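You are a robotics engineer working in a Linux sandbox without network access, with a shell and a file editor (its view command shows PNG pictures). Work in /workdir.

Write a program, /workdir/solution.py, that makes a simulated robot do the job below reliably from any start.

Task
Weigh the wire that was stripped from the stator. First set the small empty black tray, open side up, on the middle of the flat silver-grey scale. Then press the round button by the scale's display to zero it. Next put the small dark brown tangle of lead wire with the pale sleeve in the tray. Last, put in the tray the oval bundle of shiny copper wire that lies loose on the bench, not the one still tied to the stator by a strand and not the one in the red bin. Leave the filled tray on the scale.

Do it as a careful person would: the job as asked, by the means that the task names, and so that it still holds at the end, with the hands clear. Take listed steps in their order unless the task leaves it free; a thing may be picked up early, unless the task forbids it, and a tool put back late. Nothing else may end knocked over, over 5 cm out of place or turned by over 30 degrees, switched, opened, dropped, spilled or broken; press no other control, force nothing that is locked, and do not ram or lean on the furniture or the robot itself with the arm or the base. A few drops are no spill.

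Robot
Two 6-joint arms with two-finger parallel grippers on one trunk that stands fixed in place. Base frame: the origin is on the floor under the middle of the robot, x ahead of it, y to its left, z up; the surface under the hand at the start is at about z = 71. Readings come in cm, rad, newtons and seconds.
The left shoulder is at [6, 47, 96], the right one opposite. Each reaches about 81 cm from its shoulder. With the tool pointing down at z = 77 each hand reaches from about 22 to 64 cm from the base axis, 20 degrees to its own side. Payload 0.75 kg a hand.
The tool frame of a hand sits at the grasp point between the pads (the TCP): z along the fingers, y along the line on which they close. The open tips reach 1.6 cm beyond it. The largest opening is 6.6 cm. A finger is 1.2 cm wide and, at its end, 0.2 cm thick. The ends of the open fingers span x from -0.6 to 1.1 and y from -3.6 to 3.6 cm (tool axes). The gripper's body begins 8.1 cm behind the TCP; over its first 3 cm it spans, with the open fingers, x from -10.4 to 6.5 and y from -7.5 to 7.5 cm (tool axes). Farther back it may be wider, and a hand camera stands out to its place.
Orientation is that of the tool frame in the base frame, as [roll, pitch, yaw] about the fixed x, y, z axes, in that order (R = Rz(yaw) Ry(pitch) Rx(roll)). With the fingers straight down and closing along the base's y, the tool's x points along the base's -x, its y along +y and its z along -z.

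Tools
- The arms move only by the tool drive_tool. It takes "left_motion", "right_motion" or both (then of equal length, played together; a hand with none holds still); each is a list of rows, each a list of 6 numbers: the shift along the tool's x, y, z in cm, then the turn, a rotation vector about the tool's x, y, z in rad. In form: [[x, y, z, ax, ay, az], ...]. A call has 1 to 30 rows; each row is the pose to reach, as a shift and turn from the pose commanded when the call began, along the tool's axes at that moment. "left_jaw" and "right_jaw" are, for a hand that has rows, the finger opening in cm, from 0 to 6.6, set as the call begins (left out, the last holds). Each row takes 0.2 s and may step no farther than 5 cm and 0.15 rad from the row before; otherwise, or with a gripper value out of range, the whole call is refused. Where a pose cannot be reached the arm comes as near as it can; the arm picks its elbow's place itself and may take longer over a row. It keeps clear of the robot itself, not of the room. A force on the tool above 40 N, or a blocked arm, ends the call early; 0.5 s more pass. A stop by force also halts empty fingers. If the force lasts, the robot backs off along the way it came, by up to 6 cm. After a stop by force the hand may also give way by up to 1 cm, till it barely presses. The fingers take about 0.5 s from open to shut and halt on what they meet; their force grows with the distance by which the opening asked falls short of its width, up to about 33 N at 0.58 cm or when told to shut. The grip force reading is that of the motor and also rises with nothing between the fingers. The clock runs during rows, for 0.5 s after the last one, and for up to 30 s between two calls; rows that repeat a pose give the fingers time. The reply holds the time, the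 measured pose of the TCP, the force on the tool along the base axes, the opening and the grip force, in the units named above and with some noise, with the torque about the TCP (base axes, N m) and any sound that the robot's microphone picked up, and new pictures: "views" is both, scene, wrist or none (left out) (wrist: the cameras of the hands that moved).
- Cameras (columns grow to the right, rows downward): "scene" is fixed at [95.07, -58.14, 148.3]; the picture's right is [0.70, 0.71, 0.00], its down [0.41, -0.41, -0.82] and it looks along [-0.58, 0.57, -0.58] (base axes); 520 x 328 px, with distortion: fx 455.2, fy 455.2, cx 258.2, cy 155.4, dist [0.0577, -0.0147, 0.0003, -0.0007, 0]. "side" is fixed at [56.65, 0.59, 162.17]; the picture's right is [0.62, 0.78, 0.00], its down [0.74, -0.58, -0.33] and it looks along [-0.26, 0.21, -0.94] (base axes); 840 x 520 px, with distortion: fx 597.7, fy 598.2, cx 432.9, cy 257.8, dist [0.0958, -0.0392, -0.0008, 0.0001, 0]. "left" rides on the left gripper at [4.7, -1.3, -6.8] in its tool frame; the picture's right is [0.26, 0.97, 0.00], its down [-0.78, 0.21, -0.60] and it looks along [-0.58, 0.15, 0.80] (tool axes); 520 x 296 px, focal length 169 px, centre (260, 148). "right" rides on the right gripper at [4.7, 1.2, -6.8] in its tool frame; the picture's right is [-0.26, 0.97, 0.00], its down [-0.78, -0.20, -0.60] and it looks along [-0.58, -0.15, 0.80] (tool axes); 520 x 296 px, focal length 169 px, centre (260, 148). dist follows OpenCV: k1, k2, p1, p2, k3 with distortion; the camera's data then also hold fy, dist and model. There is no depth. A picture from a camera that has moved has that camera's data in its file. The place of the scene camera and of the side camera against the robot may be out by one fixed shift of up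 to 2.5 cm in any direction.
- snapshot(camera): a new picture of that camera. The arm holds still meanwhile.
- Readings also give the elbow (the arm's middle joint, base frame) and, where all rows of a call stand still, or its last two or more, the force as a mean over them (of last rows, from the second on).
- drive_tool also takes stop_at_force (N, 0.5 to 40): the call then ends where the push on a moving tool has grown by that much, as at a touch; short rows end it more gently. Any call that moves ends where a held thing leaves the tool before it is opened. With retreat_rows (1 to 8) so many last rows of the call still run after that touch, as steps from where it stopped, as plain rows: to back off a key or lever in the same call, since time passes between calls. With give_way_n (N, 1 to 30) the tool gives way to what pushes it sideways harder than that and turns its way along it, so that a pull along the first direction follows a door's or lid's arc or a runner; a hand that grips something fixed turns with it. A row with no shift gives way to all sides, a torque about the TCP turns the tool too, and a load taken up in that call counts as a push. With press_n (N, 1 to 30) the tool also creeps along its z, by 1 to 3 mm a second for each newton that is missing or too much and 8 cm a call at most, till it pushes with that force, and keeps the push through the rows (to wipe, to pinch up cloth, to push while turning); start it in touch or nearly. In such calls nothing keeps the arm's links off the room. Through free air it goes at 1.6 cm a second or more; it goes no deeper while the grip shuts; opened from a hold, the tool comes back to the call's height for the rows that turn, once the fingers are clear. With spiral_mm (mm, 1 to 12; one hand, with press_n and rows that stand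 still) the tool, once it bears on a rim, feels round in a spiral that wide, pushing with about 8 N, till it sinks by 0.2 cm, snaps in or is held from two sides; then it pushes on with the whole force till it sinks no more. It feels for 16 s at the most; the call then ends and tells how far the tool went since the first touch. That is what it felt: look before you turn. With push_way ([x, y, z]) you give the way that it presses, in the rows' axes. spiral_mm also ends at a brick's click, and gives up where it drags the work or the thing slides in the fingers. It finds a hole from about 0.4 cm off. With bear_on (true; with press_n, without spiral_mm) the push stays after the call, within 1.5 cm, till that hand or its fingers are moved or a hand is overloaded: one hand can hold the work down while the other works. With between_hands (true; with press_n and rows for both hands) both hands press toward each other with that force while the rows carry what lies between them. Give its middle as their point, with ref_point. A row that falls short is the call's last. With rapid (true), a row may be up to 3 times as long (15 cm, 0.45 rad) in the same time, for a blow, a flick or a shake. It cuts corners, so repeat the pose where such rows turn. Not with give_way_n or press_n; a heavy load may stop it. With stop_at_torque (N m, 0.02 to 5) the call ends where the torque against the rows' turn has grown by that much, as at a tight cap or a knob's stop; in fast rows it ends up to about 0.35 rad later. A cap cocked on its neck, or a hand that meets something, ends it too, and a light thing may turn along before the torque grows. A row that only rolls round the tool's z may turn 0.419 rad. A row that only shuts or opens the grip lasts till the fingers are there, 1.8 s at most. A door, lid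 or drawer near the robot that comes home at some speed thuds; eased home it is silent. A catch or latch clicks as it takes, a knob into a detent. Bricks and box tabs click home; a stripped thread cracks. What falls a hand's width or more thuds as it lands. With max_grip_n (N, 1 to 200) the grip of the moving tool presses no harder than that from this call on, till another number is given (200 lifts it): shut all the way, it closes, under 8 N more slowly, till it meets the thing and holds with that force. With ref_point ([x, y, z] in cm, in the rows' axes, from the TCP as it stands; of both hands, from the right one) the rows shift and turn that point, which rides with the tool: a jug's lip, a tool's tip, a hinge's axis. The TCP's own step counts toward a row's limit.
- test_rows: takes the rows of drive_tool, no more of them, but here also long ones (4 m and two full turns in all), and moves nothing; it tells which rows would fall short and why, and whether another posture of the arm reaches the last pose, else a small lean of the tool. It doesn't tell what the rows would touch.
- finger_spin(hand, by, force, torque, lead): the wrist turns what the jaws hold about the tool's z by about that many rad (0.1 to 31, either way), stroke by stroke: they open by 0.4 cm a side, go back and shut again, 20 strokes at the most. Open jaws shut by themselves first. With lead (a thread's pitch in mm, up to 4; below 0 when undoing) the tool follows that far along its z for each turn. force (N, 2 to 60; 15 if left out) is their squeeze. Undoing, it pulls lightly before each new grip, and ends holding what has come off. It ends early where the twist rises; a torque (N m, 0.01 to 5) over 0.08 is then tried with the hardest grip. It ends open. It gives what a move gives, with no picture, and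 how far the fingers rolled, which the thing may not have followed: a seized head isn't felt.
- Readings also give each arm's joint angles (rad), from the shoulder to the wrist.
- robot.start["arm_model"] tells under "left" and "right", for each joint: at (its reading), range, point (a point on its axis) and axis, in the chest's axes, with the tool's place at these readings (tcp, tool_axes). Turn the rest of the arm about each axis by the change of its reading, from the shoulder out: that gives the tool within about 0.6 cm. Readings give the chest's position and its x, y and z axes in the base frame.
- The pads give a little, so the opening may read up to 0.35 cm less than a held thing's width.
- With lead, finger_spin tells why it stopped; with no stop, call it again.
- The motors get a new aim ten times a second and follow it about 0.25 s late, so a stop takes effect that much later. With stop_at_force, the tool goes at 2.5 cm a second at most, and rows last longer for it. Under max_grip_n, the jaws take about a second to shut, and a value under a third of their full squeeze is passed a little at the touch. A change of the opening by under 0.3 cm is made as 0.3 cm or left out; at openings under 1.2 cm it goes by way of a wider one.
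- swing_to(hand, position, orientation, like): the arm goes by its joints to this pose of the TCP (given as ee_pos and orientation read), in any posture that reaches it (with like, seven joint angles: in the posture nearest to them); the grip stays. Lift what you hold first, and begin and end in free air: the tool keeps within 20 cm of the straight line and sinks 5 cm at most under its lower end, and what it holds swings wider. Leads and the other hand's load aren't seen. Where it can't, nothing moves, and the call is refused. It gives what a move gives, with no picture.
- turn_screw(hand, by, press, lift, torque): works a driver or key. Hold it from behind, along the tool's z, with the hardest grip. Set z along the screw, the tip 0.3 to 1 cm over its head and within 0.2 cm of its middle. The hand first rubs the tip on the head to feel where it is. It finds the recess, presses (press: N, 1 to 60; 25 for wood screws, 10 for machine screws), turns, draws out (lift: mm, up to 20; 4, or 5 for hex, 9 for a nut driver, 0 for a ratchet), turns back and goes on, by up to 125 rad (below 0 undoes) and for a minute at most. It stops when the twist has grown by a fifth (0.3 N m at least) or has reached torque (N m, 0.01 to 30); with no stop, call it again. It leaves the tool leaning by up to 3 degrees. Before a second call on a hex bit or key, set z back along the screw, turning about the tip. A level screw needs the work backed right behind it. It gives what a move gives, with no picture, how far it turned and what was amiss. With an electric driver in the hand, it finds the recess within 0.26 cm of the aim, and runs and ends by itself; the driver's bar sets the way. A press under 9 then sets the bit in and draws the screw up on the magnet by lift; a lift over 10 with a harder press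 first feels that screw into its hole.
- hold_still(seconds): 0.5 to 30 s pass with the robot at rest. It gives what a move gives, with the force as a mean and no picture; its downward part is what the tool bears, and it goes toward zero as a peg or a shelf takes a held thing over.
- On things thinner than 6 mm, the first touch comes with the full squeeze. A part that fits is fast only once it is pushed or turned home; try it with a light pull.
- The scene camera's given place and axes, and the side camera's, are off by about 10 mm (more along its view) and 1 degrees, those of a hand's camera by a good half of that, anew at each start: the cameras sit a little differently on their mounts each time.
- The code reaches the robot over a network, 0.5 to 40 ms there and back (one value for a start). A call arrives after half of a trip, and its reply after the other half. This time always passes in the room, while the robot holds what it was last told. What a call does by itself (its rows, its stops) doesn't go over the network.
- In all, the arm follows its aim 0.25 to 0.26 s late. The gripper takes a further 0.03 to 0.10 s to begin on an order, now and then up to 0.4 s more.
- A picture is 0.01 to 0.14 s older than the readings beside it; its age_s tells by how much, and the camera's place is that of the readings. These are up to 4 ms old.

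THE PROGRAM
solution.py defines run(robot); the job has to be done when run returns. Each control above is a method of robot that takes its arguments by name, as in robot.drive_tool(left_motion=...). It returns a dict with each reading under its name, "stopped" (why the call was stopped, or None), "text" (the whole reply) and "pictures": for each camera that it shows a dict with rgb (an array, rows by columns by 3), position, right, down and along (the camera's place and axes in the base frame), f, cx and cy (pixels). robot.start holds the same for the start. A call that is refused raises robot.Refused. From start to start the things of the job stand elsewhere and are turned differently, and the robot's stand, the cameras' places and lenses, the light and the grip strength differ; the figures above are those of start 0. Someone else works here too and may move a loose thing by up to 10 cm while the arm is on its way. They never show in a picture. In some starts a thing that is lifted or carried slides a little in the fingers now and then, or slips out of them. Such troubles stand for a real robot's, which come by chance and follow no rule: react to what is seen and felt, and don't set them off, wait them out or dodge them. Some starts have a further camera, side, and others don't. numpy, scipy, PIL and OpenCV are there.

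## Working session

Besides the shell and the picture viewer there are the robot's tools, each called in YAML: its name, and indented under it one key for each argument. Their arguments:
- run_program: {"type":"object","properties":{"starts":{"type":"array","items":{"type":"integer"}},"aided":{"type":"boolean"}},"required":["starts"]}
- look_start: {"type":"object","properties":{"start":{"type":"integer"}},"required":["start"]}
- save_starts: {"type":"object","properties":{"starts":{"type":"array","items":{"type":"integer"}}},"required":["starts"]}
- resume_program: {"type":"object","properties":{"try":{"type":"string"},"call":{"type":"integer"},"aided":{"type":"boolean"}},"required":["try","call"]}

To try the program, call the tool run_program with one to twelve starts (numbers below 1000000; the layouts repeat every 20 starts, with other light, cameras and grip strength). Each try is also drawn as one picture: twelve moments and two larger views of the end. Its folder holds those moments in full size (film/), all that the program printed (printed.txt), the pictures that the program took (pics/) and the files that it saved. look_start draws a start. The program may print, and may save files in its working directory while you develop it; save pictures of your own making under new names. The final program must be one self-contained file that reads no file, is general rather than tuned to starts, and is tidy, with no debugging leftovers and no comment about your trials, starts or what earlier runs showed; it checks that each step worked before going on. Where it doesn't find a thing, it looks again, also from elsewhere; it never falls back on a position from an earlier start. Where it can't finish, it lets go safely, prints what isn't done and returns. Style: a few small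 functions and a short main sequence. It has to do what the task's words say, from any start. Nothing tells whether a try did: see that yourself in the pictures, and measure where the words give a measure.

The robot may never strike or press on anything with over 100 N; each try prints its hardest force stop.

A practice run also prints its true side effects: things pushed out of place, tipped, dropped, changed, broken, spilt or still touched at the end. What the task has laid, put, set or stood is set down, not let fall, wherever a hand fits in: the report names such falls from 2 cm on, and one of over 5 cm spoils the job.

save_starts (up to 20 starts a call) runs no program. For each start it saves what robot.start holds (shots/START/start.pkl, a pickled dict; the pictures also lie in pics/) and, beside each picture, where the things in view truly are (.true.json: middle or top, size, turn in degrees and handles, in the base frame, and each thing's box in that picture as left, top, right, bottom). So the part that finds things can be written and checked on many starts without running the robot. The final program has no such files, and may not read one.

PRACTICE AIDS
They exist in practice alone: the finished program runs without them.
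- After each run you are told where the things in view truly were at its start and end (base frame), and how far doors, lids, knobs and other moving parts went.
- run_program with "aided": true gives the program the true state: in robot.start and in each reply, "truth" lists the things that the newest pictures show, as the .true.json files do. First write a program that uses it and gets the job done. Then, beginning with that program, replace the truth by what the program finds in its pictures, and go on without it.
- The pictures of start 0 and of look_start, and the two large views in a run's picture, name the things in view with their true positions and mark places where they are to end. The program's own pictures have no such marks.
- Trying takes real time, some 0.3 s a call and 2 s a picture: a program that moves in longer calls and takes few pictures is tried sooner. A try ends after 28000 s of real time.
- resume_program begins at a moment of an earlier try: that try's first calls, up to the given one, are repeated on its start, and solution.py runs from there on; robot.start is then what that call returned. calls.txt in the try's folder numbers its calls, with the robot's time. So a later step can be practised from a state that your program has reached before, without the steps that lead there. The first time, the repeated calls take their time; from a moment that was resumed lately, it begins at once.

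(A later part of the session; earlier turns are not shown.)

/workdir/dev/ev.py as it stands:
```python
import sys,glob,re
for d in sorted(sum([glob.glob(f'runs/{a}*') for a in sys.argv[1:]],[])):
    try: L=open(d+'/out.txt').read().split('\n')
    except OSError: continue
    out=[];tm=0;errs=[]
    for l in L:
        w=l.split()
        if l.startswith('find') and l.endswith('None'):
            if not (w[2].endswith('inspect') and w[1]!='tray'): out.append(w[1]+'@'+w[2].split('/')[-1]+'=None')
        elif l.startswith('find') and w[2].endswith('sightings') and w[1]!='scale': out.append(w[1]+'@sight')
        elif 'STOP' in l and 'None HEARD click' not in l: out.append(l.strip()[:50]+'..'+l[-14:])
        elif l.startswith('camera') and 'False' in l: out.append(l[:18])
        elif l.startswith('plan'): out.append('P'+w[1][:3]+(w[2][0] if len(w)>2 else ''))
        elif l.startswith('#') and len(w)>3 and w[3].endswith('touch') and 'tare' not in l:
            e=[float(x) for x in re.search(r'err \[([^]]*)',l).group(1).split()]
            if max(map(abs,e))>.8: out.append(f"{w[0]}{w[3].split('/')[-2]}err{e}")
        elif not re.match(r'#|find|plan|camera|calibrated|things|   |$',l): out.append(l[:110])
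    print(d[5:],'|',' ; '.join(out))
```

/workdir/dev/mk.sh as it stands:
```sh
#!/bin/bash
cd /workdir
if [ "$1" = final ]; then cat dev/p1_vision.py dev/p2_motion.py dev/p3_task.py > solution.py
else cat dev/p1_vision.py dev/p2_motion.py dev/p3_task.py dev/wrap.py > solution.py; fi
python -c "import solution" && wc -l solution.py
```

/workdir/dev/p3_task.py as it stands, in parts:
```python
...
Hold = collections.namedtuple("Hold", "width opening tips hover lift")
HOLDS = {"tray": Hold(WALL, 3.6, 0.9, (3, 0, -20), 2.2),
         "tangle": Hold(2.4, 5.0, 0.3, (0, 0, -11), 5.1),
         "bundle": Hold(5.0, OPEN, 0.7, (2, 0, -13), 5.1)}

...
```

```bash
cd /workdir; sed -n 18,50p runs/016_start1022/out.txt | cut -c1-210; echo; sed -n '/^plan bundle/,$p' runs/016_start1018/out.txt | cut -c1-200; echo;  sed -n '/^plan tray/,/display/p' runs/016_start1015/out.txt | cut -c1-200
```

```text
find tangle persist/survey [45.47 39.28 71.   54.54]
find bundle persist/survey [42.61 21.6  71.   99.49]
#16 t32 l persist/survey/look_at/look_from/travel 9 to [ 21.6  23.4 106. ] err [ 0.52  0.31 -0.29] deg [0.9 0.4 0.1] F [-5.5  9.6 -8.5] gap 6.59
find stator persist/survey [ 27.4  25.8  71.  126. ]
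plan tray right pick [ 38.57 -27.28  73.42] z [ 0.  0. -1.] x [-0.98 -0.22  0.  ] place [42.45 -3.92 75.22] z [ 0.  0. -1.] x [-1.    0.01  0.  ]
#18 t36 l persist/put/approach/close_look/look_at/look_from/park/travel 9 to [ 32.35  44.07 102.42] err [-0.39 -0.34  0.1 ] deg [-0.7  0.5 -0.1] F [-11.    0.1  -4.3] gap 6.59
#19 t39 r persist/put/approach/close_look/look_at/look_from/travel 10 to [ 33.87 -21.86  91.  ] err [ 0.15 -0.21 -0.3 ] deg [-0.6  0.6 -0.3] F [-11.6 -10.9  -0.3] gap 6.59
find tray persist/put/approach/close_look [ 36.41 -21.07  71.    12.84]
#21 grip 3.6 -> 3.59 0.0
#22 t43 r persist/put/carry/travel 5 to [ 38.23 -27.13  78.42] err [ 0.16  0.32 -0.  ] deg [ 0.2 -0.1  0.2] F [3.1 3.4 5.6] gap 3.59
#23 t45 r persist/put/carry/take/touch 9 to [ 38.23 -27.13  73.42] err [-0.1  -0.17  0.1 ] deg [ 0.2  0.1 -0.1] F [3.9 4.3 6.3] gap 3.59
#24 t46 r persist/put/carry/take/touch 1 to [ 38.23 -27.13  73.82] err [-0.17 -0.27 -0.07] deg [ 0.   0.2 -0.3] F [ 11.7   7.2 -10.9] gap 3.59
#25 grip 0.0 -> 0.0 25.7
#26 grip 2.0 -> 1.99 0.0
#27 t52 r persist/put/carry/let_go/move 6 to [ 37.95 -27.45  80.8 ] err [-0.33 -0.12 -0.13] deg [ 0.   0.5 -0.1] F [ -2.9  -1.6 -10.9] gap 1.99
Trouble with 'set the tray on the scale': the grip missed the tray
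plan tray right pick [ 37.95 -27.45  73.42] z [ 0.  0. -1.] x [-0.98 -0.22  0.  ] place [42.45 -3.92 75.22] z [ 0.  0. -1.] x [-1.    0.01  0.  ]
#28 t54 r persist/put/approach/close_look/look_at/look_from/travel 5 to [ 33.23 -22.04  91.  ] err [ 0.06 -0.07 -0.02] deg [-0.2 -0.1 -0.3] F [ -0.4  -1.1 -10.6] gap 1.99
#29 grip 6.6 -> 6.59 0.1
find tray persist/put/approach/close_look [ 40.57 -26.46  71.    13.83]
plan tray right pick [ 39.47 -20.23  73.42] z [ 0.  0. -1.] x [-0.97 -0.24  0.  ] place [41.61 -3.92 75.22] z [ 0.  0. -1.] x [ 1.   -0.01  0.  ]
#31 t58 r persist/put/approach/close_look/look_at/look_from/travel 3 to [ 37.66 -27.18  91.  ] err [0.09 0.   0.1 ] deg [ 0.2 -0.1  0.1] F [-12.6  -7.8  -1.2] gap 6.59
find tray persist/put/approach/close_look [ 40.4  -26.4   71.    13.96]
#33 grip 3.6 -> 3.59 0.1
#34 t62 r persist/put/carry/travel 6 to [ 39.29 -20.18  78.42] err [ 0.16 -0.07  0.02] deg [-0.  -0.3  0.3] F [-12.5  -9.6   5.2] gap 3.59
#35 t64 r persist/put/carry/take/touch 9 to [ 39.29 -20.18  73.42] err [-0.11  0.08  0.02] deg [-0.4  0.  -0.2] F [-9.6 -9.8  6.5] gap 3.59
#36 t65 r persist/put/carry/take/touch 1 to [ 39.29 -20.18  73.74] err [-0.2   0.05 -0.23] deg [-0.4  0.2 -0.2] F [ 12.6  11.5 -10.8] gap 3.59
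#37 grip 0.0 -> 0.34 32.8
#38 t68 r persist/put/carry/move 4 to [ 39.29 -20.18  77.53] err [-0.36 -0.03 -0.42] deg [-0.6  0.3 -0.4] F [ 13.7  11.7 -10.8] gap 0.34
#40 t78 r persist/put/carry/set_down/travel 36 to [41.61 -3.92 77.53] err [ 0.14 -0.01  0.28] deg [-0.2  0.   0.1] F [-4.9 -7.3  3. ] gap 0.34
#41 t79 r persist/put/carry/set_down/move 1 to [41.61 -3.92 77.53] err [-0.03 -0.07 -0.31] deg [-0.  -0.   0.2] F [15.  19.8 -6.4] gap 0.34
#42 t80 r persist/put/carry/set_down/move 1 to [41.61 -3.92 77.53] err [-0.03 -0.1  -0.01] deg [-0.3  0.3  0.2] F [ -8.2 -10.2  -7. ] gap 0.34
#43 t81 r persist/put/carry/set_down/touch 4 to [41.61 -3.92 75.23] err [0.13 0.15 0.58] deg [ 0.4 -0.4  0. ] F [-2.5 -3.5  8.4] gap 0.34

plan bundle left pick [49.04 18.73 73.07] z [-0.25  0.01 -0.97] x [-0.97  0.04  0.25] place [44.93  0.96 75.25] z [ 0.17  0.18 -0.97] x [0.68 0.69 0.25]
#62 t124 l persist/put/approach/close_look/look_at/look_from/travel 19 to [46.72 18.82 84.  ] err [-0.05 -0.25  0.38] deg [-0.7 -0.2  0.2] F [-0.6 -0.4  4.1] gap 6.6
find bundle persist/put/approach/close_look [ 48.57  19.09  71.   178.32]
#64 grip 6.6 -> 6.6 0.1
#65 t128 l persist/put/carry/travel 4 to [50.13 19.04 77.91] err [-0.24  0.18 -0.07] deg [ 0.  -0.2 -0. ] F [-20.4  12.3   2.9] gap 6.6
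#66 t130 l persist/put/carry/take/touch 8 to [48.89 19.08 73.07] err [ 0.33  0.08 -0.  ] deg [-0.2  0.2  0.2] F [ 5.8 -2.5  5.1] gap 6.6
#67 t131 l persist/put/carry/take/touch 1 to [48.89 19.08 73.37] err [ 0.19  0.03 -0.29] deg [-0.1  0.3  0.1] F [17.5 -9.2 -8.5] gap 6.6
#68 grip 0.0 -> 4.93 32.8
#69 t135 l persist/put/carry/move 6 to [48.89 19.08 79.96] err [ 0.01  0.18 -0.84] deg [ 0.5  1.  -0.1] F [ -2.1   2.1 -11.2] gap 4.93
#70 t142 l persist/put/carry/set_down/travel 29 to [44.93  0.96 79.96] err [0.36 0.07 0.66] deg [ 0.2 -1.   0.4] F [-13.9  22.1   1.9] gap 4.93
#71 t143 l persist/put/carry/set_down/move 1 to [44.93  0.96 79.96] err [-0.11 -0.07 -0.1 ] deg [ 0.1 -0.2 -0.3] F [-6.4 11.   1.3] gap 4.93
#72 t145 l persist/put/carry/set_down/touch 8 to [44.93  0.96 75.14] err [ 0.28 -0.43  1.47] deg [-0.5 -1.1 -0.3] F [-13.9  21.8  14.2] gap 4.93
#73 grip 6.13 -> 6.13 0.1
#74 t149 l persist/put/carry/let_go/move 6 to [44.97  0.69 82.56] err [-0.2   0.15 -0.73] deg [0.9 0.5 0.1] F [-1.5  3.8 -9. ] gap 6.13
#75 t152 l persist/put/inspect/look_at/look_from/travel 11 to [45.36  8.85 95.8 ] err [-0.04  0.07  0.23] deg [-0.7  0.1 -0.5] F [ 20.3 -22.    3.3] gap 6.13
find scale persist/put/inspect [43.56  2.37 72.8   1.04]
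find tray persist/put/inspect [45.66  1.82 72.8  90.18]
find tangle persist/put/inspect [ 42.37   6.83  73.18 145.43]
find bundle persist/put/inspect [  45.91    1.79   73.18 -138.2 ]
#77 t157 l persist/park/travel 20 to [ 35.58  43.85 102.23] err [-0.2  -0.04  0.3 ] deg [-1.6 -0.9  0.3] F [15.  -1.7  3. ] gap 6.13
Done.
things {'bench': array([ 0.,  0., 71.,  0.]), 'plinth': array([ 2.57, -0.8 , 71.  ,  0.  ]), 'scale': array([43.56,  1.85, 72.8 ,  0.04]), 'stator': array([ 31.6,  25.8,  71. , 132. ]), 'tray': array(

plan tray right pick [ 38.08 -23.45  73.44] z [ 0.47 -0.09 -0.88] x [-0.86  0.17 -0.48] place [50.45  0.49 75.24] z [ 0.48  0.   -0.88] x [-0.88 -0.   -0.48]
#18 t35 l persist/put/approach/close_look/look_at/look_from/park/travel 7 to [ 35.57  44.59 102.01] err [-0.23 -0.13 -0.15] deg [-0.9  0.6  0. ] F [-12.7  -0.5  -6. ] gap 6.6
#19 t38 r persist/put/approach/close_look/look_at/look_from/travel 12 to [ 36.29 -15.66  91.  ] err [ 0.35 -0.34 -0.45] deg [-1.1  0.3  0.1] F [ -8.4 -11.3  -2. ] gap 6.6
find tray persist/put/approach/close_look [ 38.95 -16.08  71.    79.19]
#21 grip 3.6 -> 3.61 0.0
#22 t43 r persist/put/carry/travel 7 to [ 35.46 -22.86  77.82] err [0.01 0.17 0.16] deg [-0.  -0.4 -0.4] F [1.8 1.7 5. ] gap 3.61
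#23 t46 r persist/put/carry/take/touch 9 to [ 37.81 -23.31  73.44] err [-0.15  0.09 -0.02] deg [ 0.1 -0.   0.1] F [-6.5 -4.8  6.6] gap 3.61
#24 t46 r persist/put/carry/take/touch 1 to [ 37.81 -23.31  73.72] err [-0.18  0.03 -0.05] deg [ 0.1  0.2 -0.5] F [  5.1   4.7 -10.4] gap 3.61
#25 grip 0.0 -> 0.33 32.6
#26 t50 r persist/put/carry/move 4 to [ 37.81 -23.31  77.69] err [-0.32 -0.06 -0.22] deg [ 0.   0.2 -0.1] F [  5.9   9.8 -12.5] gap 0.33
#27 t53 r persist/put/carry/set_down/travel 10 to [50.45  0.49 77.69] err [-0.04  0.03 -0.48] deg [-0.4  0.5  0.2] F [-14.2 -24.7   2.9] gap 0.33
#28 t54 r persist/put/carry/set_down/move 1 to [50.45  0.49 77.69] err [-0.2  -0.24 -0.9 ] deg [-0.7  0.6 -0.2] F [12.1 17.1 -8.1] gap 0.33
#29 t55 r persist/put/carry/set_down/move 1 to [50.45  0.49 77.69] err [-0.12 -0.1  -0.31] deg [-0.4  0.2  0.1] F [ 7.9 12.  -8.9] gap 0.33
#30 t56 r persist/put/carry/set_down/move 1 to [50.45  0.49 77.69] err [-0.04  0.01  0.05] deg [-0.1 -0.2  0. ] F [10.1 15.3 -8.9] gap 0.33
#31 t57 r persist/put/carry/set_down/touch 4 to [50.45  0.49 75.39] err [0.17 0.35 1.1 ] deg [ 0.9 -0.8  0.2] F [-14.9 -19.3   4.2] gap 0.33
#32 grip 2.0 -> 2.05 0.0
#33 t62 r persist/put/carry/let_go/move 7 to [50.72  0.88 83.69] err [0.15 0.14 0.86] deg [ 1.1 -0.4 -0.2] F [ 5.3  7.4 -7.6] gap 2.05
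#34 t67 r persist/put/inspect/look_at/look_from/park/travel 19 to [ 35.29 -44.69 102.1 ] err [-0.25 -0.08  0.17] deg [ 1.8 -1.3 -0.3] F [ 4.3  2.2 -6.9] gap 2.05
#35 t71 l persist/put/inspect/look_at/look_from/travel 14 to [43.17  7.8  95.8 ] err [ 0.41  0.23 -0.33] deg [ 1.1 -0.5 -0. ] F [-18.1  19.6  -7.3] gap 6.6
find scale persist/put/inspect [48.33  7.56 72.8  -1.27]
find tray persist/put/inspect [50.62  8.13 72.8  89.17]
find tangle persist/put/inspect None
find bundle persist/put/inspect None
#37 t73 l persist/tare/view_display/view_display/look_from/travel 6 to [40.22  2.24 82.57] err [ 0.18 -0.37  0.3 ] deg [-0.5 -0.7 -0.1] F [-0.3  2.6  3.5] gap 6.6
```

```bash
cd /workdir; sed -i 's/Hold(WALL, 3.6, 0.9,/Hold(WALL, 3.6, 1.0,/; s/Hold(2.4, 5.0, 0.3,/Hold(2.4, 5.0, 0.4,/; s/Hold(5.0, OPEN, 0.7,/Hold(5.0, OPEN, 0.8,/' dev/p3_task.py; dev/mk.sh
```

```text
1008 solution.py
```

run_program:
  starts: [1003,1008,1002,9,11,17,4,5033]

```text
start 1003: the program ran to its end; ended at 165 s after 81 calls; force stops 0; side effects: none; picture: runs/019_start1003/film.png
truly, at the start (base frame, cm): small tray middle [39.3, -20.4, 72.5], turned -83.0 degrees; scrap scale pan top [47.8, 8.0, 72.8], turned -90.0 degrees; scrap scale tare button middle [37.4, 2.5, 72.9], slid to -0.0 (shut 0.0, open 0.2); lead wire tangle middle [49.9, 38.0, 72.2], turned 148.0 degrees; finished copper bundle middle [48.1, 26.5, 73.3], turned -91.0 degrees; plain winding frame middle [30.0, 28.1, 79.1], turned -53.0 degrees; nearly stripped stator middle [33.3, 30.6, 79.1], turned -53.0 degrees; terminal winding frame middle [36.6, 33.1, 79.2], turned -53.0 degrees; copper wire middle [35.7, 24.3, 77.1]; spring clip middle [61.3, -14.2, 72.6], turned -60.0 degrees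; scrap scale middle [46.0, 8.0, 71.9], turned -90.0 degrees; copper wire ball middle [22.1, 18.7, 72.8], turned -62.0 degrees; long bolt middle [31.6, -36.2, 71.4], turned 132.0 degrees; copper lead snip middle [22.1, -31.8, 71.2], turned 0.0 degrees; copper lead snip middle [25.1, -39.9, 71.2], turned -70.0 degrees; broken plastic piece middle [64.4, 23.8, 72.8], turned -80.0 degrees
truly, at the end (base frame, cm): small tray middle [48.1, 7.7, 74.3], turned -1.0 degrees; scrap scale pan top [47.8, 8.0, 72.8], turned -90.0 degrees; scrap scale tare button middle [37.4, 2.5, 72.9], slid to -0.0 (shut 0.0, open 0.2); lead wire tangle middle [43.9, 5.4, 74.4], turned -127.0 degrees; finished copper bundle middle [49.3, 5.7, 75.5], turned 43.0 degrees; terminal winding frame middle [36.6, 33.1, 79.2], turned -53.0 degrees; nearly stripped stator middle [33.3, 30.6, 79.1], turned -53.0 degrees; plain winding frame middle [30.0, 28.1, 79.1], turned -53.0 degrees; long bolt middle [31.6, -36.2, 71.4], turned 132.0 degrees; copper wire middle [35.7, 24.3, 77.1]; copper lead snip middle [25.1, -39.9, 71.2], turned -70.0 degrees; copper lead snip middle [22.1, -31.8, 71.2], turned 0.0 degrees; pliers handle middle [56.8, -51.2, 72.1], turned to 0.0 degrees (shut 0.0, open 32.0); copper wire ball middle [22.1, 18.7, 72.8], turned -62.0 degrees; combination pliers middle [61.5, -52.2, 72.0], turned -138.0 degrees; copper bin middle [32.0, -75.5, 75.2], turned -90.0 degrees
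truly, parts that move: scrap scale tare button slides from 0 (shut) to 2 (open) mm: -0 at the start, -0 to 2 on the way, -0 at the end; pliers handle turns from 0 (shut) to 32 (open) degrees: 0 at the start, 0 to 0 on the way, 0 at the end
Done.

start 1008: the program ran to its end; ended at 181 s after 79 calls; force stops 0; side effects: none; picture: runs/019_start1008/film.png
truly, at the start (base frame, cm): small tray middle [37.3, -14.2, 72.5], turned -120.0 degrees; scrap scale pan top [42.8, 8.0, 72.8], turned -90.0 degrees; scrap scale tare button middle [32.4, 2.5, 72.9], slid to -0.0 (shut 0.0, open 0.2); lead wire tangle middle [41.0, 44.3, 72.2], turned 77.0 degrees; finished copper bundle middle [42.7, 27.4, 73.3], turned -76.0 degrees; terminal winding frame middle [31.6, 33.1, 79.2], turned -53.0 degrees; nearly stripped stator middle [28.3, 30.6, 79.1], turned -53.0 degrees; plain winding frame middle [25.0, 28.1, 79.1], turned -53.0 degrees; copper wire middle [30.7, 24.3, 77.1]; scrap scale middle [41.0, 8.0, 71.9], turned -90.0 degrees; copper wire ball middle [17.1, 18.7, 72.8], turned -62.0 degrees; spring clip middle [56.3, -14.2, 72.6], turned -60.0 degrees; broken plastic piece middle [59.4, 23.8, 72.8], turned -80.0 degrees; copper lead snip middle [17.1, -31.8, 71.2], turned 0.0 degrees; long bolt middle [26.6, -36.2, 71.4], turned 132.0 degrees; broken plastic piece middle [66.4, 26.1, 72.7], turned 110.0 degrees
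truly, at the end (base frame, cm): small tray middle [42.5, 7.8, 74.3], turned -91.0 degrees; scrap scale pan top [42.8, 8.0, 72.8], turned -90.0 degrees; scrap scale tare button middle [32.4, 2.5, 72.9], slid to -0.0 (shut 0.0, open 0.2); lead wire tangle middle [45.9, 11.5, 74.4], turned -138.0 degrees; finished copper bundle middle [43.2, 5.9, 75.5], turned 9.0 degrees; terminal winding frame middle [31.6, 33.1, 79.2], turned -53.0 degrees; nearly stripped stator middle [28.3, 30.6, 79.1], turned -53.0 degrees; plain winding frame middle [25.0, 28.1, 79.1], turned -53.0 degrees; copper wire middle [30.7, 24.3, 77.1]; long bolt middle [26.6, -36.2, 71.4], turned 132.0 degrees; copper lead snip middle [20.1, -39.9, 71.2], turned -70.0 degrees; pliers handle middle [51.8, -51.2, 72.1], turned to 0.0 degrees (shut 0.0, open 32.0); combination pliers middle [56.5, -52.2, 72.0], turned -138.0 degrees; copper wire ball middle [17.1, 18.7, 72.8], turned -62.0 degrees; copper bin middle [27.0, -75.5, 75.2], turned -90.0 degrees; finished copper bundle middle [25.0, -76.0, 73.7], turned -105.0 degrees
truly, parts that move: scrap scale tare button slides from 0 (shut) to 2 (open) mm: -0 at the start, -0 to 2 on the way, -0 at the end; pliers handle turns from 0 (shut) to 32 (open) degrees: 0 at the start, 0 to 0 on the way, 0 at the end
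Done.

start 1002: the program ran to its end; ended at 164 s after 78 calls; force stops 0; side effects: none; picture: runs/019_start1002/film.png
truly, at the start (base frame, cm): small tray middle [37.5, -20.6, 72.5], turned -167.0 degrees; scrap scale pan top [42.8, 3.0, 72.8], turned -90.0 degrees; scrap scale tare button middle [32.4, -2.5, 72.9], slid to -0.0 (shut 0.0, open 0.2); lead wire tangle middle [45.0, 41.4, 72.2], turned 34.0 degrees; finished copper bundle middle [42.6, 22.7, 73.3], turned 100.0 degrees; terminal winding frame middle [31.6, 28.1, 79.2], turned -53.0 degrees; nearly stripped stator middle [28.3, 25.6, 79.1], turned -53.0 degrees; copper wire middle [30.7, 19.3, 77.1]; plain winding frame middle [25.0, 23.1, 79.1], turned -53.0 degrees; scrap scale middle [41.0, 3.0, 71.9], turned -90.0 degrees; copper wire ball middle [17.1, 13.7, 72.8], turned -62.0 degrees; broken plastic piece middle [59.4, 18.8, 72.8], turned -80.0 degrees; broken plastic piece middle [62.6, 9.6, 72.8], turned 50.0 degrees; broken plastic piece middle [66.4, 21.1, 72.7], turned 110.0 degrees; spring clip middle [56.3, -19.2, 72.6], turned -60.0 degrees; broken plastic piece middle [67.2, 31.6, 72.6], turned -70.0 degrees
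truly, at the end (base frame, cm): small tray middle [43.1, 3.4, 74.3], turned 90.0 degrees; scrap scale pan top [42.8, 3.0, 72.8], turned -90.0 degrees; scrap scale tare button middle [32.4, -2.5, 72.9], slid to -0.0 (shut 0.0, open 0.2); lead wire tangle middle [40.3, 0.2, 74.4], turned 46.0 degrees; finished copper bundle middle [45.0, 4.3, 75.5], turned -89.0 degrees; terminal winding frame middle [31.6, 28.1, 79.2], turned -53.0 degrees; nearly stripped stator middle [28.3, 25.6, 79.1], turned -53.0 degrees; long bolt middle [26.6, -41.2, 71.4], turned 132.0 degrees; plain winding frame middle [25.0, 23.1, 79.1], turned -53.0 degrees; copper wire middle [30.7, 19.3, 77.1]; pliers handle middle [51.8, -56.2, 72.1], turned to 0.0 degrees (shut 0.0, open 32.0); combination pliers middle [56.5, -57.2, 72.0], turned -138.0 degrees
truly, parts that move: scrap scale tare button slides from 0 (shut) to 2 (open) mm: -0 at the start, -0 to 2 on the way, -0 at the end; pliers handle turns from 0 (shut) to 32 (open) degrees: 0 at the start, 0 to 0 on the way, 0 at the end
Done.

start 9: the program ran to its end; ended at 156 s after 79 calls; force stops 0; side effects: none; picture: runs/019_start9/film.png
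truly, at the start (base frame, cm): small tray middle [35.8, -14.5, 72.5], turned 156.0 degrees; scrap scale pan top [47.8, 8.0, 72.8], turned -90.0 degrees; scrap scale tare button middle [37.4, 2.5, 72.9], slid to -0.0 (shut 0.0, open 0.2); lead wire tangle middle [43.2, 45.2, 72.2], turned -42.0 degrees; finished copper bundle middle [51.0, 25.0, 73.3], turned 0.0 degrees; terminal winding frame middle [36.6, 33.1, 79.2], turned -53.0 degrees; nearly stripped stator middle [33.3, 30.6, 79.1], turned -53.0 degrees; plain winding frame middle [30.0, 28.1, 79.1], turned -53.0 degrees; copper wire middle [35.7, 24.3, 77.1]; copper wire ball middle [22.1, 18.7, 72.8], turned -62.0 degrees; scrap scale middle [46.0, 8.0, 71.9], turned -90.0 degrees; broken plastic piece middle [64.4, 23.8, 72.8], turned -80.0 degrees; spring clip middle [61.3, -14.2, 72.6], turned -60.0 degrees; copper lead snip middle [22.1, -31.8, 71.2], turned 0.0 degrees; long bolt middle [31.6, -36.2, 71.4], turned 132.0 degrees; broken plastic piece middle [71.4, 26.1, 72.7], turned 110.0 degrees
truly, at the end (base frame, cm): small tray middle [47.7, 8.1, 74.3], turned -90.0 degrees; scrap scale pan top [47.8, 8.0, 72.8], turned -90.0 degrees; scrap scale tare button middle [37.4, 2.5, 72.9], slid to -0.0 (shut 0.0, open 0.2); lead wire tangle middle [43.9, 12.2, 74.4], turned -94.0 degrees; finished copper bundle middle [47.7, 6.2, 75.5], turned 45.0 degrees; terminal winding frame middle [36.6, 33.1, 79.2], turned -53.0 degrees; nearly stripped stator middle [33.3, 30.6, 79.1], turned -53.0 degrees; plain winding frame middle [30.0, 28.1, 79.1], turned -53.0 degrees; long bolt middle [31.6, -36.2, 71.4], turned 132.0 degrees; copper wire middle [35.7, 24.3, 77.1]; copper lead snip middle [25.1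, -39.9, 71.2], turned -70.0 degrees; copper lead snip middle [22.1, -31.8, 71.2], turned 0.0 degrees; pliers handle middle [56.8, -51.2, 72.1], turned to 0.0 degrees (shut 0.0, open 32.0); copper wire ball middle [22.1, 18.7, 72.8], turned -62.0 degrees; copper bin middle [32.0, -75.5, 75.2], turned -90.0 degrees; combination pliers middle [61.5, -52.2, 72.0], turned -138.0 degrees
truly, parts that move: scrap scale tare button slides from 0 (shut) to 2 (open) mm: -0 at the start, -0 to 1.9 on the way, -0 at the end; pliers handle turns from 0 (shut) to 32 (open) degrees: 0 at the start, 0 to 0 on the way, 0 at the end
Done.

start 11: the program ran to its end; ended at 226 s after 114 calls; force stops 0; side effects: none; picture: runs/019_start11/film.png
truly, at the start (base frame, cm): small tray middle [41.5, -12.7, 72.5], turned -79.0 degrees; scrap scale pan top [42.8, 8.0, 72.8], turned -90.0 degrees; scrap scale tare button middle [32.4, 2.5, 72.9], slid to -0.0 (shut 0.0, open 0.2); lead wire tangle middle [46.1, 43.7, 72.2], turned -147.0 degrees; finished copper bundle middle [44.7, 26.2, 73.3], turned -64.0 degrees; terminal winding frame middle [31.6, 33.1, 79.2], turned -53.0 degrees; nearly stripped stator middle [28.3, 30.6, 79.1], turned -53.0 degrees; scrap scale middle [41.0, 8.0, 71.9], turned -90.0 degrees; plain winding frame middle [25.0, 28.1, 79.1], turned -53.0 degrees; copper wire middle [30.7, 24.3, 77.1]; spring clip middle [56.3, -14.2, 72.6], turned -60.0 degrees; broken plastic piece middle [59.4, 23.8, 72.8], turned -80.0 degrees; broken plastic piece middle [67.2, 36.6, 72.6], turned -70.0 degrees; broken plastic piece middle [66.4, 26.1, 72.7], turned 110.0 degrees; connector housing middle [69.5, 46.0, 73.5], turned -86.0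 degrees; long bolt middle [26.6, -36.2, 71.4], turned 132.0 degrees
truly, at the end (base frame, cm): small tray middle [42.0, 11.3, 74.3], turned 94.0 degrees; scrap scale pan top [42.6, 11.9, 72.8], turned -85.0 degrees; scrap scale tare button middle [32.7, 5.4, 72.9], slid to -0.0 (shut 0.0, open 0.2); lead wire tangle middle [38.8, 6.2, 74.4], turned -135.0 degrees; finished copper bundle middle [43.0, 11.6, 75.5], turned 91.0 degrees; terminal winding frame middle [31.6, 33.1, 79.2], turned -53.0 degrees; nearly stripped stator middle [28.3, 30.6, 79.1], turned -53.0 degrees; plain winding frame middle [25.0, 28.1, 79.1], turned -53.0 degrees; copper wire middle [30.7, 24.3, 77.1]; long bolt middle [26.6, -36.2, 71.4], turned 132.0 degrees; copper lead snip middle [20.1, -39.9, 71.2], turned -70.0 degrees; pliers handle middle [51.8, -51.2, 72.1], turned to 0.0 degrees (shut 0.0, open 32.0); combination pliers middle [56.5, -52.2, 72.0], turned -138.0 degrees; copper wire ball middle [17.1, 18.7, 72.8], turned -62.0 degrees; copper bin middle [27.0, -75.5, 75.2], turned -90.0 degrees; finished copper bundle middle [25.0, -76.0, 73.7], turned -105.0 degrees
truly, parts that move: scrap scale tare button slides from 0 (shut) to 2 (open) mm: -0 at the start, -0 to 1.7 on the way, -0 at the end; pliers handle turns from 0 (shut) to 32 (open) degrees: 0 at the start, 0 to 0 on the way, 0 at the end
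Trouble with 'set the tray on the scale': the tray isn't seen at its place
Trouble with 'set the tray on the scale': stopped in row 9 (left hand): the held thing left the tool; the commanded pose is now the measured one
Trouble with 'zero the scale': the scale's button isn't seen at its place
Done.

start 17: the program ran to its end; ended at 170 s after 82 calls; force stops 0; side effects: none; picture: runs/019_start17/film.png
truly, at the start (base frame, cm): small tray middle [37.9, -23.6, 72.5], turned -110.0 degrees; scrap scale pan top [42.8, 3.0, 72.8], turned -90.0 degrees; scrap scale tare button middle [32.4, -2.5, 72.9], slid to -0.0 (shut 0.0, open 0.2); lead wire tangle middle [43.6, 34.9, 72.2], turned -67.0 degrees; finished copper bundle middle [46.0, 20.0, 73.3], turned 0.0 degrees; copper wire middle [30.7, 19.3, 77.1]; plain winding frame middle [25.0, 23.1, 79.1], turned -53.0 degrees; nearly stripped stator middle [28.3, 25.6, 79.1], turned -53.0 degrees; terminal winding frame middle [31.6, 28.1, 79.2], turned -53.0 degrees; spring clip middle [56.3, -19.2, 72.6], turned -60.0 degrees; scrap scale middle [41.0, 3.0, 71.9], turned -90.0 degrees; copper wire ball middle [17.1, 13.7, 72.8], turned -62.0 degrees; long bolt middle [26.6, -41.2, 71.4], turned 132.0 degrees; plywood board middle [62.6, 2.3, 71.6], turned -89.0 degrees; copper lead snip middle [20.1, -44.9, 71.2], turned -70.0 degrees; broken plastic piece middle [59.4, 18.8, 72.8], turned -80.0 degrees
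truly, at the end (base frame, cm): small tray middle [42.9, 3.0, 74.3], turned -90.0 degrees; scrap scale pan top [42.8, 3.0, 72.8], turned -90.0 degrees; scrap scale tare button middle [32.4, -2.5, 72.9], slid to -0.0 (shut 0.0, open 0.2); lead wire tangle middle [45.9, 7.6, 74.4], turned 90.0 degrees; finished copper bundle middle [43.0, 2.0, 75.5], turned -179.0 degrees; terminal winding frame middle [31.6, 28.1, 79.2], turned -53.0 degrees; nearly stripped stator middle [28.3, 25.6, 79.1], turned -53.0 degrees; plain winding frame middle [25.0, 23.1, 79.1], turned -53.0 degrees; long bolt middle [26.6, -41.2, 71.4], turned 132.0 degrees; copper lead snip middle [20.1, -44.9, 71.2], turned -70.0 degrees; copper wire middle [30.7, 19.3, 77.1]; pliers handle middle [51.8, -56.2, 72.1], turned to 0.0 degrees (shut 0.0, open 32.0); combination pliers middle [56.5, -57.2, 72.0], turned -138.0 degrees
truly, parts that move: scrap scale tare button slides from 0 (shut) to 2 (open) mm: -0 at the start, -0 to 1.1 on the way, -0 at the end; pliers handle turns from 0 (shut) to 32 (open) degrees: 0 at the start, 0 to 0 on the way, 0 at the end
Done.

start 4: the program ran to its end; ended at 189 s after 88 calls; force stops 0; side effects: none; picture: runs/019_start4/film.png
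truly, at the start (base frame, cm): small tray middle [44.5, -17.4, 72.5], turned -91.0 degrees; scrap scale pan top [47.8, 3.0, 72.8], turned -90.0 degrees; scrap scale tare button middle [37.4, -2.5, 72.9], slid to -0.0 (shut 0.0, open 0.2); lead wire tangle middle [46.9, 35.7, 72.2], turned 149.0 degrees; finished copper bundle middle [50.0, 21.5, 73.3], turned 92.0 degrees; copper wire middle [35.7, 19.3, 77.1]; terminal winding frame middle [36.6, 28.1, 79.2], turned -53.0 degrees; nearly stripped stator middle [33.3, 25.6, 79.1], turned -53.0 degrees; plain winding frame middle [30.0, 23.1, 79.1], turned -53.0 degrees; scrap scale middle [46.0, 3.0, 71.9], turned -90.0 degrees; copper wire ball middle [22.1, 13.7, 72.8], turned -62.0 degrees; spring clip middle [61.3, -19.2, 72.6], turned -60.0 degrees; broken plastic piece middle [64.4, 18.8, 72.8], turned -80.0 degrees; plywood board middle [67.6, 2.3, 71.6], turned -89.0 degrees; broken plastic piece middle [67.6, 9.6, 72.8], turned 50.0 degrees; copper lead snip middle [22.1, -36.8, 71.2], turned 0.0 degrees
truly, at the end (base frame, cm): small tray middle [48.0, 3.0, 74.3], turned -90.0 degrees; scrap scale pan top [47.8, 3.0, 72.8], turned -90.0 degrees; scrap scale tare button middle [37.4, -2.5, 72.9], slid to -0.0 (shut 0.0, open 0.2); lead wire tangle middle [51.1, 5.8, 74.4], turned -119.0 degrees; finished copper bundle middle [47.4, 0.2, 75.5], turned 180.0 degrees; terminal winding frame middle [36.6, 28.1, 79.2], turned -53.0 degrees; nearly stripped stator middle [33.3, 25.6, 79.1], turned -53.0 degrees; long bolt middle [31.6, -41.2, 71.4], turned 132.0 degrees; plain winding frame middle [30.0, 23.1, 79.1], turned -53.0 degrees; copper lead snip middle [25.1, -44.9, 71.2], turned -70.0 degrees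; copper lead snip middle [22.1, -36.8, 71.2], turned 0.0 degrees; copper wire middle [35.7, 19.3, 77.1]; pliers handle middle [56.8, -56.2, 72.1], turned to 0.0 degrees (shut 0.0, open 32.0); combination pliers middle [61.5, -57.2, 72.0], turned -138.0 degrees; copper wire ball middle [22.1, 13.7, 72.8], turned -62.0 degrees
truly, parts that move: scrap scale tare button slides from 0 (shut) to 2 (open) mm: -0 at the start, -0 to 2 on the way, -0 at the end; pliers handle turns from 0 (shut) to 32 (open) degrees: 0 at the start, 0 to 0 on the way, 0 at the end
Trouble with 'zero the scale': the scale's button isn't seen at its place
Done.

start 5033: the program ran to its end; ended at 159 s after 80 calls; force stops 0; side effects: none; picture: runs/019_start5033/film.png
truly, at the start (base frame, cm): small tray middle [36.8, -16.6, 72.5], turned -87.0 degrees; scrap scale pan top [42.8, 3.0, 72.8], turned -90.0 degrees; scrap scale tare button middle [32.4, -2.5, 72.9], slid to -0.0 (shut 0.0, open 0.2); lead wire tangle middle [41.9, 36.5, 72.2], turned -172.0 degrees; finished copper bundle middle [45.0, 20.8, 73.3], turned -69.0 degrees; terminal winding frame middle [31.6, 28.1, 79.2], turned -53.0 degrees; nearly stripped stator middle [28.3, 25.6, 79.1], turned -53.0 degrees; copper wire middle [30.7, 19.4, 77.1]; plain winding frame middle [25.0, 23.1, 79.1], turned -53.0 degrees; scrap scale middle [41.0, 3.0, 71.9], turned -90.0 degrees; broken plastic piece middle [59.4, 18.8, 72.8], turned -80.0 degrees; spring clip middle [56.3, -19.2, 72.6], turned -60.0 degrees; broken plastic piece middle [67.2, 31.6, 72.6], turned -70.0 degrees; broken plastic piece middle [66.4, 21.1, 72.7], turned 110.0 degrees; broken plastic piece middle [62.6, 9.6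, 72.8], turned 50.0 degrees; connector housing middle [69.5, 41.0, 73.5], turned -86.0 degrees
truly, at the end (base frame, cm): small tray middle [42.8, 3.1, 74.3], turned -90.0 degrees; scrap scale pan top [42.8, 3.0, 72.8], turned -90.0 degrees; scrap scale tare button middle [32.4, -2.5, 72.9], slid to -0.0 (shut 0.0, open 0.2); lead wire tangle middle [46.7, 7.8, 74.4], turned 15.0 degrees; finished copper bundle middle [44.0, 2.0, 75.5], turned 46.0 degrees; terminal winding frame middle [31.6, 28.1, 79.2], turned -53.0 degrees; nearly stripped stator middle [28.3, 25.6, 79.1], turned -53.0 degrees; plain winding frame middle [25.0, 23.1, 79.1], turned -53.0 degrees; long bolt middle [26.6, -41.2, 71.4], turned 132.0 degrees; copper lead snip middle [20.1, -44.9, 71.2], turned -70.0 degrees; copper wire middle [30.7, 19.4, 77.1]; pliers handle middle [51.9, -56.2, 72.1], turned to 0.0 degrees (shut 0.0, open 32.0); combination pliers middle [56.5, -57.2, 72.0], turned -138.0 degrees
truly, parts that move: scrap scale tare button slides from 0 (shut) to 2 (open) mm: -0 at the start, -0 to 0.9 on the way, -0 at the end; pliers handle turns from 0 (shut) to 32 (open) degrees: 0 at the start, 0 to 0 on the way, 0 at the end
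Done.
```

```bash
cd /workdir; python dev/ev.py 019; grep -h "calibrated" runs/019*/out.txt | cut -c1-150; for s in 17 5033 4; do grep -A12 -m1 "view_display" runs/019_start$s/out.txt | cut -c1-190; echo; done
```

```text
019_start1002 | Ptrar ; Ptanl ; Pbunl ; Done.
019_start1003 | Ptrar ; Ptanl ; Ptanl ; Pbunl ; bundle@close_look=None ; Pbunl ; #70takeerr[0.55, 0.27, 0.86] ; Done.
019_start1008 | Ptrar ; Ptanl ; Pbunl ; Done.
019_start11 | Ptrar ; Trouble with 'set the tray on the scale': the tray isn't seen at its place ; Ptral ; #45 STOP stopped in row 9 (left hand): the held th..one HEARD None ; Trouble with 'set the tray on the scale': stopped in row 9 (left hand): the held thing left the tool; the comm ; Ptral ; #60set_downerr[0.12, -0.29, 0.85] ; Trouble with 'zero the scale': the scale's button isn't seen at its place ; Ptanl ; Ptanl ; Pbunl ; Done.
019_start17 | Ptrar ; Ptrar ; Ptanl ; Pbunl ; Done.
019_start4 | Ptrar ; Ptrar ; Trouble with 'zero the scale': the scale's button isn't seen at its place ; Ptanl ; #66set_downerr[0.19, 0.06, 0.82] ; Pbunl ; Done.
019_start5033 | tray@survey=None ; Ptrar ; Ptanl ; Ptanl ; #57set_downerr[0.08, -0.25, 0.84] ; Pbunl ; Done.
019_start9 | Ptrar ; Ptanl ; Pbunl ; Done.
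calibrated right [ 0.24 -1.01  0.36] [ 2.93 -0.18 -4.61] mount [ 0.33  0.13  0.12 -0.   -0.    0.01] 2
calibrated right [ 0.29 -0.79  0.43] [ 2.6  -0.06 -4.93] mount [ 0.33  0.15  0.12 -0.   -0.    0.01] 3
calibrated left [ 0.6  -1.34  0.24] [0.96 0.16 1.93] mount [-0.15  0.37 -0.65  0.    0.01  0.  ] 2
calibrated left [ 0.65 -1.08  0.27] [0.33 0.25 1.91] mount [-0.15  0.35 -0.65  0.    0.01  0.  ] 3
calibrated right [-0.05 -0.64  0.14] [ 3.19 -1.48  0.28] mount [-0.57 -1.38  0.32  0.   -0.    0.01] 2
calibrated right [ 0.08 -0.67  0.19] [ 3.25 -1.13  0.11] mount [-0.57 -1.37  0.33  0.   -0.    0.01] 3
calibrated left [ 0.4  -2.24  0.06] [ 1.88 -4.82 -4.79] mount [ 0.38  0.84 -0.28 -0.01 -0.   -0.01] 2
calibrated left [ 0.5  -1.94  0.01] [ 1.25 -4.58 -5.71] mount [ 0.38  0.85 -0.27 -0.01 -0.   -0.01] 3
calibrated right [-2.91 -2.82 -0.17] [-0.31 -0.13 -0.59] mount [-0.36  0.13 -0.09 -0.01  0.    0.  ] 2
calibrated right [-2.35 -2.47  0.08] [-1.35  0.85 -0.65] mount [-0.35  0.13 -0.08 -0.01  0.    0.  ] 3
calibrated left [-3.04 -2.58  0.05] [-1.5  -0.08 -4.47] mount [ 0.47 -0.07  0.16  0.01  0.01 -0.  ] 2
calibrated left [-2.76 -2.44  0.32] [-1.83  0.12 -3.99] mount [ 0.46 -0.07  0.16  0.    0.01 -0.  ] 3
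calibrated right [-0.56  1.06  0.06] [ 1.27 -2.76 -1.46] mount [-0.6  -0.14 -0.41 -0.01 -0.   -0.  ] 2
calibrated right [-0.43  1.02 -0.03] [ 1.32 -2.59 -1.18] mount [-0.61 -0.12 -0.4  -0.01 -0.   -0.  ] 3
calibrated left [0.32 0.43 0.05] [ 4.14 -2.56 -3.79] mount [-1.51  0.18  1.45 -0.   -0.    0.01] 2
calibrated left [ 0.43  0.48 -0.12] [ 3.83 -1.71 -4.8 ] mount [-1.51  0.17  1.44 -0.   -0.    0.  ] 3
calibrated right [ 2.16 -2.05  0.21] [ 0.15  1.38 -0.18] mount [-0.38  1.19  0.29 -0.01 -0.01 -0.01] 2
calibrated right [ 2.25 -1.72  0.27] [-0.41  1.49 -0.62] mount [-0.38  1.18  0.29 -0.01 -0.01 -0.01] 3
calibrated left [ 2.04 -1.73  0.38] [-0.81  1.17  2.94] mount [ 0.03  0.7  -0.19 -0.01 -0.    0.  ] 2
calibrated left [ 2.07 -1.47  0.42] [-1.48  1.05  3.45] mount [ 0.01  0.68 -0.24 -0.01 -0.    0.  ] 3
calibrated right [-1.77 -1.38  0.25] [ 1.74 -1.14  0.04] mount [-1.06 -0.89  1.   -0.   -0.    0.01] 2
calibrated right [-1.62 -1.23  0.43] [ 1.08 -0.71  0.21] mount [-1.06 -0.88  1.01 -0.   -0.    0.01] 3
calibrated left [-1.37 -2.15  0.31] [ 3.6  -4.12  1.5 ] mount [ 0.03  0.2   0.04 -0.   -0.   -0.  ] 2
calibrated left [-1.49 -1.83  0.12] [ 3.32 -3.32  0.18] mount [ 0.03  0.2   0.04 -0.   -0.   -0.  ] 3
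calibrated right [-2.77 -0.37  0.11] [0.09 0.64 1.07] mount [-0.81  0.06  0.08  0.   -0.    0.  ] 2
calibrated right [-2.48 -0.36  0.35] [0.2  1.4  0.88] mount [-0.81  0.08  0.09  0.   -0.    0.  ] 3
calibrated left [-3.15 -0.16 -0.04] [-0.88  1.02  0.25] mount [ 1.21  0.04 -1.29 -0.    0.02 -0.  ] 2
calibrated left [-2.79 -0.07  0.08] [-0.99  1.2   0.97] mount [ 1.19  0.03 -1.32 -0.01  0.02 -0.01] 3
calibrated right [ 2.84 -1.18 -0.04] [-0.8  -0.65  1.19] mount [-0.05 -0.39 -0.47  0.    0.    0.  ] 2
calibrated right [ 2.97 -1.15 -0.1 ] [-0.74 -0.75  1.19] mount [-0.05 -0.4  -0.47  0.    0.    0.  ] 3
calibrated left [ 3.07 -0.7   0.12] [ 3.46 -0.12 -0.85] mount [ 0.53 -0.3  -1.1  -0.    0.   -0.  ] 2
calibrated left [ 2.96 -0.53  0.13] [ 3.   -0.71 -1.81] mount [ 0.52 -0.31 -1.12 -0.    0.01 -0.  ] 3
#38 t73 r persist/tare/view_display/view_display/look_from/travel 14 to [34.93 -3.87 82.57] err [-0.05 -0.07  0.29] deg [ 0.2 -0.   0.1] F [2.2 2.7 6.1] gap 6.6
   display False [ 0.07 -0.03  0.07]
#40 grip 0.0 -> 0.0 19.5
#41 t77 r persist/tare/press/move 5 to [35.   -3.9  76.64] err [-0.06  0.04  0.01] deg [ 0.1 -0.   0. ] F [ 0.3 -0.4  5.7] gap 0.0
   #42 STOP None HEARD click
#42 t79 r persist/tare/press/touch 4 to [35.   -3.9  74.64] err [0.08 0.15 0.07] deg [-0.  -0.2  0.1] F [-5.9 -9.7  8.2] gap 0.0
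#43 t80 r persist/tare/press/move 3 to [35.   -3.9  77.64] err [ 0.04  0.1  -0.59] deg [-0.3 -0.1  0.5] F [ 6.8 12.4 -8.3] gap 0.0
#44 t81 r persist/tare/view_display/view_display/look_from/travel 2 to [34.93 -3.87 82.57] err [-0.03 -0.04 -0.22] deg [-0.3  0.1 -0.3] F [ 2.5  4.5 -8.1] gap 0.0
#45 grip 6.6 -> 6.58 0.1
   display True [ 0.06 -0.08  0.06]
plan tangle left pick [46.45 33.5  73.09] z [-0.19 -0.05 -0.98] x [-0.23  0.97  0.  ] place [47.84  6.15 75.27] z [ 0.2  -0.01 -0.98] x [-0.03 -1.    0.  ]
#47 t89 r persist/put/approach/close_look/look_at/look_from/park/travel 17 to [ 35.25 -46.37 102.27] err [-0.19 -0.24  0.13] deg [ 1.9  0.2 -0.2] F [ 2.5  1.3 -8.9] gap 6.58
#48 t93 l persist/put/approach/close_look/look_at/look_from/travel 17 to [46.18 33.87 82.  ] err [ 0.18  0.19 -0.01] deg [0.4 0.  0.5] F [-12.9   5.2   4.7] gap 6.6

#34 t70 r persist/tare/view_display/view_display/look_from/travel 14 to [30.28 -2.5  82.57] err [0.1  0.22 0.71] deg [ 0.6 -0.7 -0. ] F [2.3 2.3 6.3] gap 6.6
   display False [-0.04  0.05  0.12]
#36 grip 0.0 -> 0.0 22.6
#37 t74 r persist/tare/press/move 6 to [30.24 -2.45 76.69] err [-0.11  0.01 -0.11] deg [-0.1  0.2 -0. ] F [1.9 3.5 4.7] gap 0.0
   #38 STOP None HEARD click
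#38 t76 r persist/tare/press/touch 4 to [30.24 -2.45 74.69] err [0.04 0.06 0.1 ] deg [ 0.1 -0.1  0.4] F [ -9.  -13.7   7.7] gap 0.0
#39 t77 r persist/tare/press/move 3 to [30.24 -2.45 77.69] err [-0.01 -0.18 -0.59] deg [-0.7  0.1  0.4] F [-0.9 -2.3 -8.4] gap 0.0
#40 t78 r persist/tare/view_display/view_display/look_from/travel 2 to [30.28 -2.5  82.57] err [ 0.15 -0.1   0.03] deg [ 0.4  0.  -0.3] F [-1.5 -1.9 -8.8] gap 0.0
#41 grip 6.6 -> 6.6 0.1
   display True [-0.06  0.02  0.16]
plan tangle left pick [40.96 34.95 72.77] z [-0.25  0.02 -0.97] x [-0.96  0.09  0.25] place [43.58  6.88 74.95] z [ 0.18  0.17 -0.97] x [0.7  0.67 0.25]
#43 t85 r persist/put/approach/close_look/look_at/look_from/park/travel 17 to [ 30.52 -45.03 102.35] err [-0.23 -0.04  0.  ] deg [ 2.1 -0.1 -0.1] F [ 2.   1.7 -8.9] gap 6.6
#44 t88 l persist/put/approach/close_look/look_at/look_from/travel 9 to [40.38 35.01 82.  ] err [0.25 0.15 0.09] deg [0.5 0.1 0.1] F [-12.2   4.5   3.9] gap 6.6

#36 t74 l persist/tare/view_display/view_display/look_from/park/travel 14 to [ 31.5   42.82 102.12] err [ 0.03 -0.11  0.07] deg [-1.3 -0.4 -0.2] F [12.5 -1.6  3.1] gap 6.61
#37 t79 r persist/tare/view_display/view_display/look_from/travel 17 to [36.39 -4.32 82.57] err [ 0.29 -0.49 -0.93] deg [-1.6 -0.1 -0.1] F [-15.  -22.9   1.1] gap 2.03
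#38 grip 6.6 -> 6.61 0.1
#40 t86 r persist/tare/view_display/view_display/inspect/look_at/look_from/park/travel 17 to [ 31.37 -45.88 102.43] err [-0.13 -0.18 -0.24] deg [1.3 0.1 0.1] F [ 4.3  1.9 -5.8] gap 6.61
#41 t90 l persist/tare/view_display/view_display/inspect/look_at/look_from/travel 15 to [40.26  4.76 95.8 ] err [ 0.2   0.28 -0.94] deg [1.1 0.5 0.2] F [-18.5  19.   -5.1] gap 6.61
find scale persist/tare/view_display/view_display/inspect [44.35  1.11 72.8  -0.85]
find tray persist/tare/view_display/view_display/inspect [46.2   1.24 72.8  89.81]
find tangle persist/tare/view_display/view_display/inspect None
find bundle persist/tare/view_display/view_display/inspect None
Trouble with 'zero the scale': the scale's button isn't seen at its place
#43 t95 l persist/tare/view_display/view_display/look_from/park/travel 15 to [ 31.5   42.82 102.12] err [-0.23 -0.06  0.15] deg [-1.2 -0.1 -0.2] F [12.3 -1.7  0.9] gap 6.61
#44 t99 r persist/tare/view_display/view_display/look_from/travel 17 to [36.39 -4.32 82.57] err [ 0.16 -0.43 -0.72] deg [-1.1  0.1  0.2] F [-15.7 -22.    1.6] gap 6.61
   display False [ 0.02 -0.03  0.19]
```

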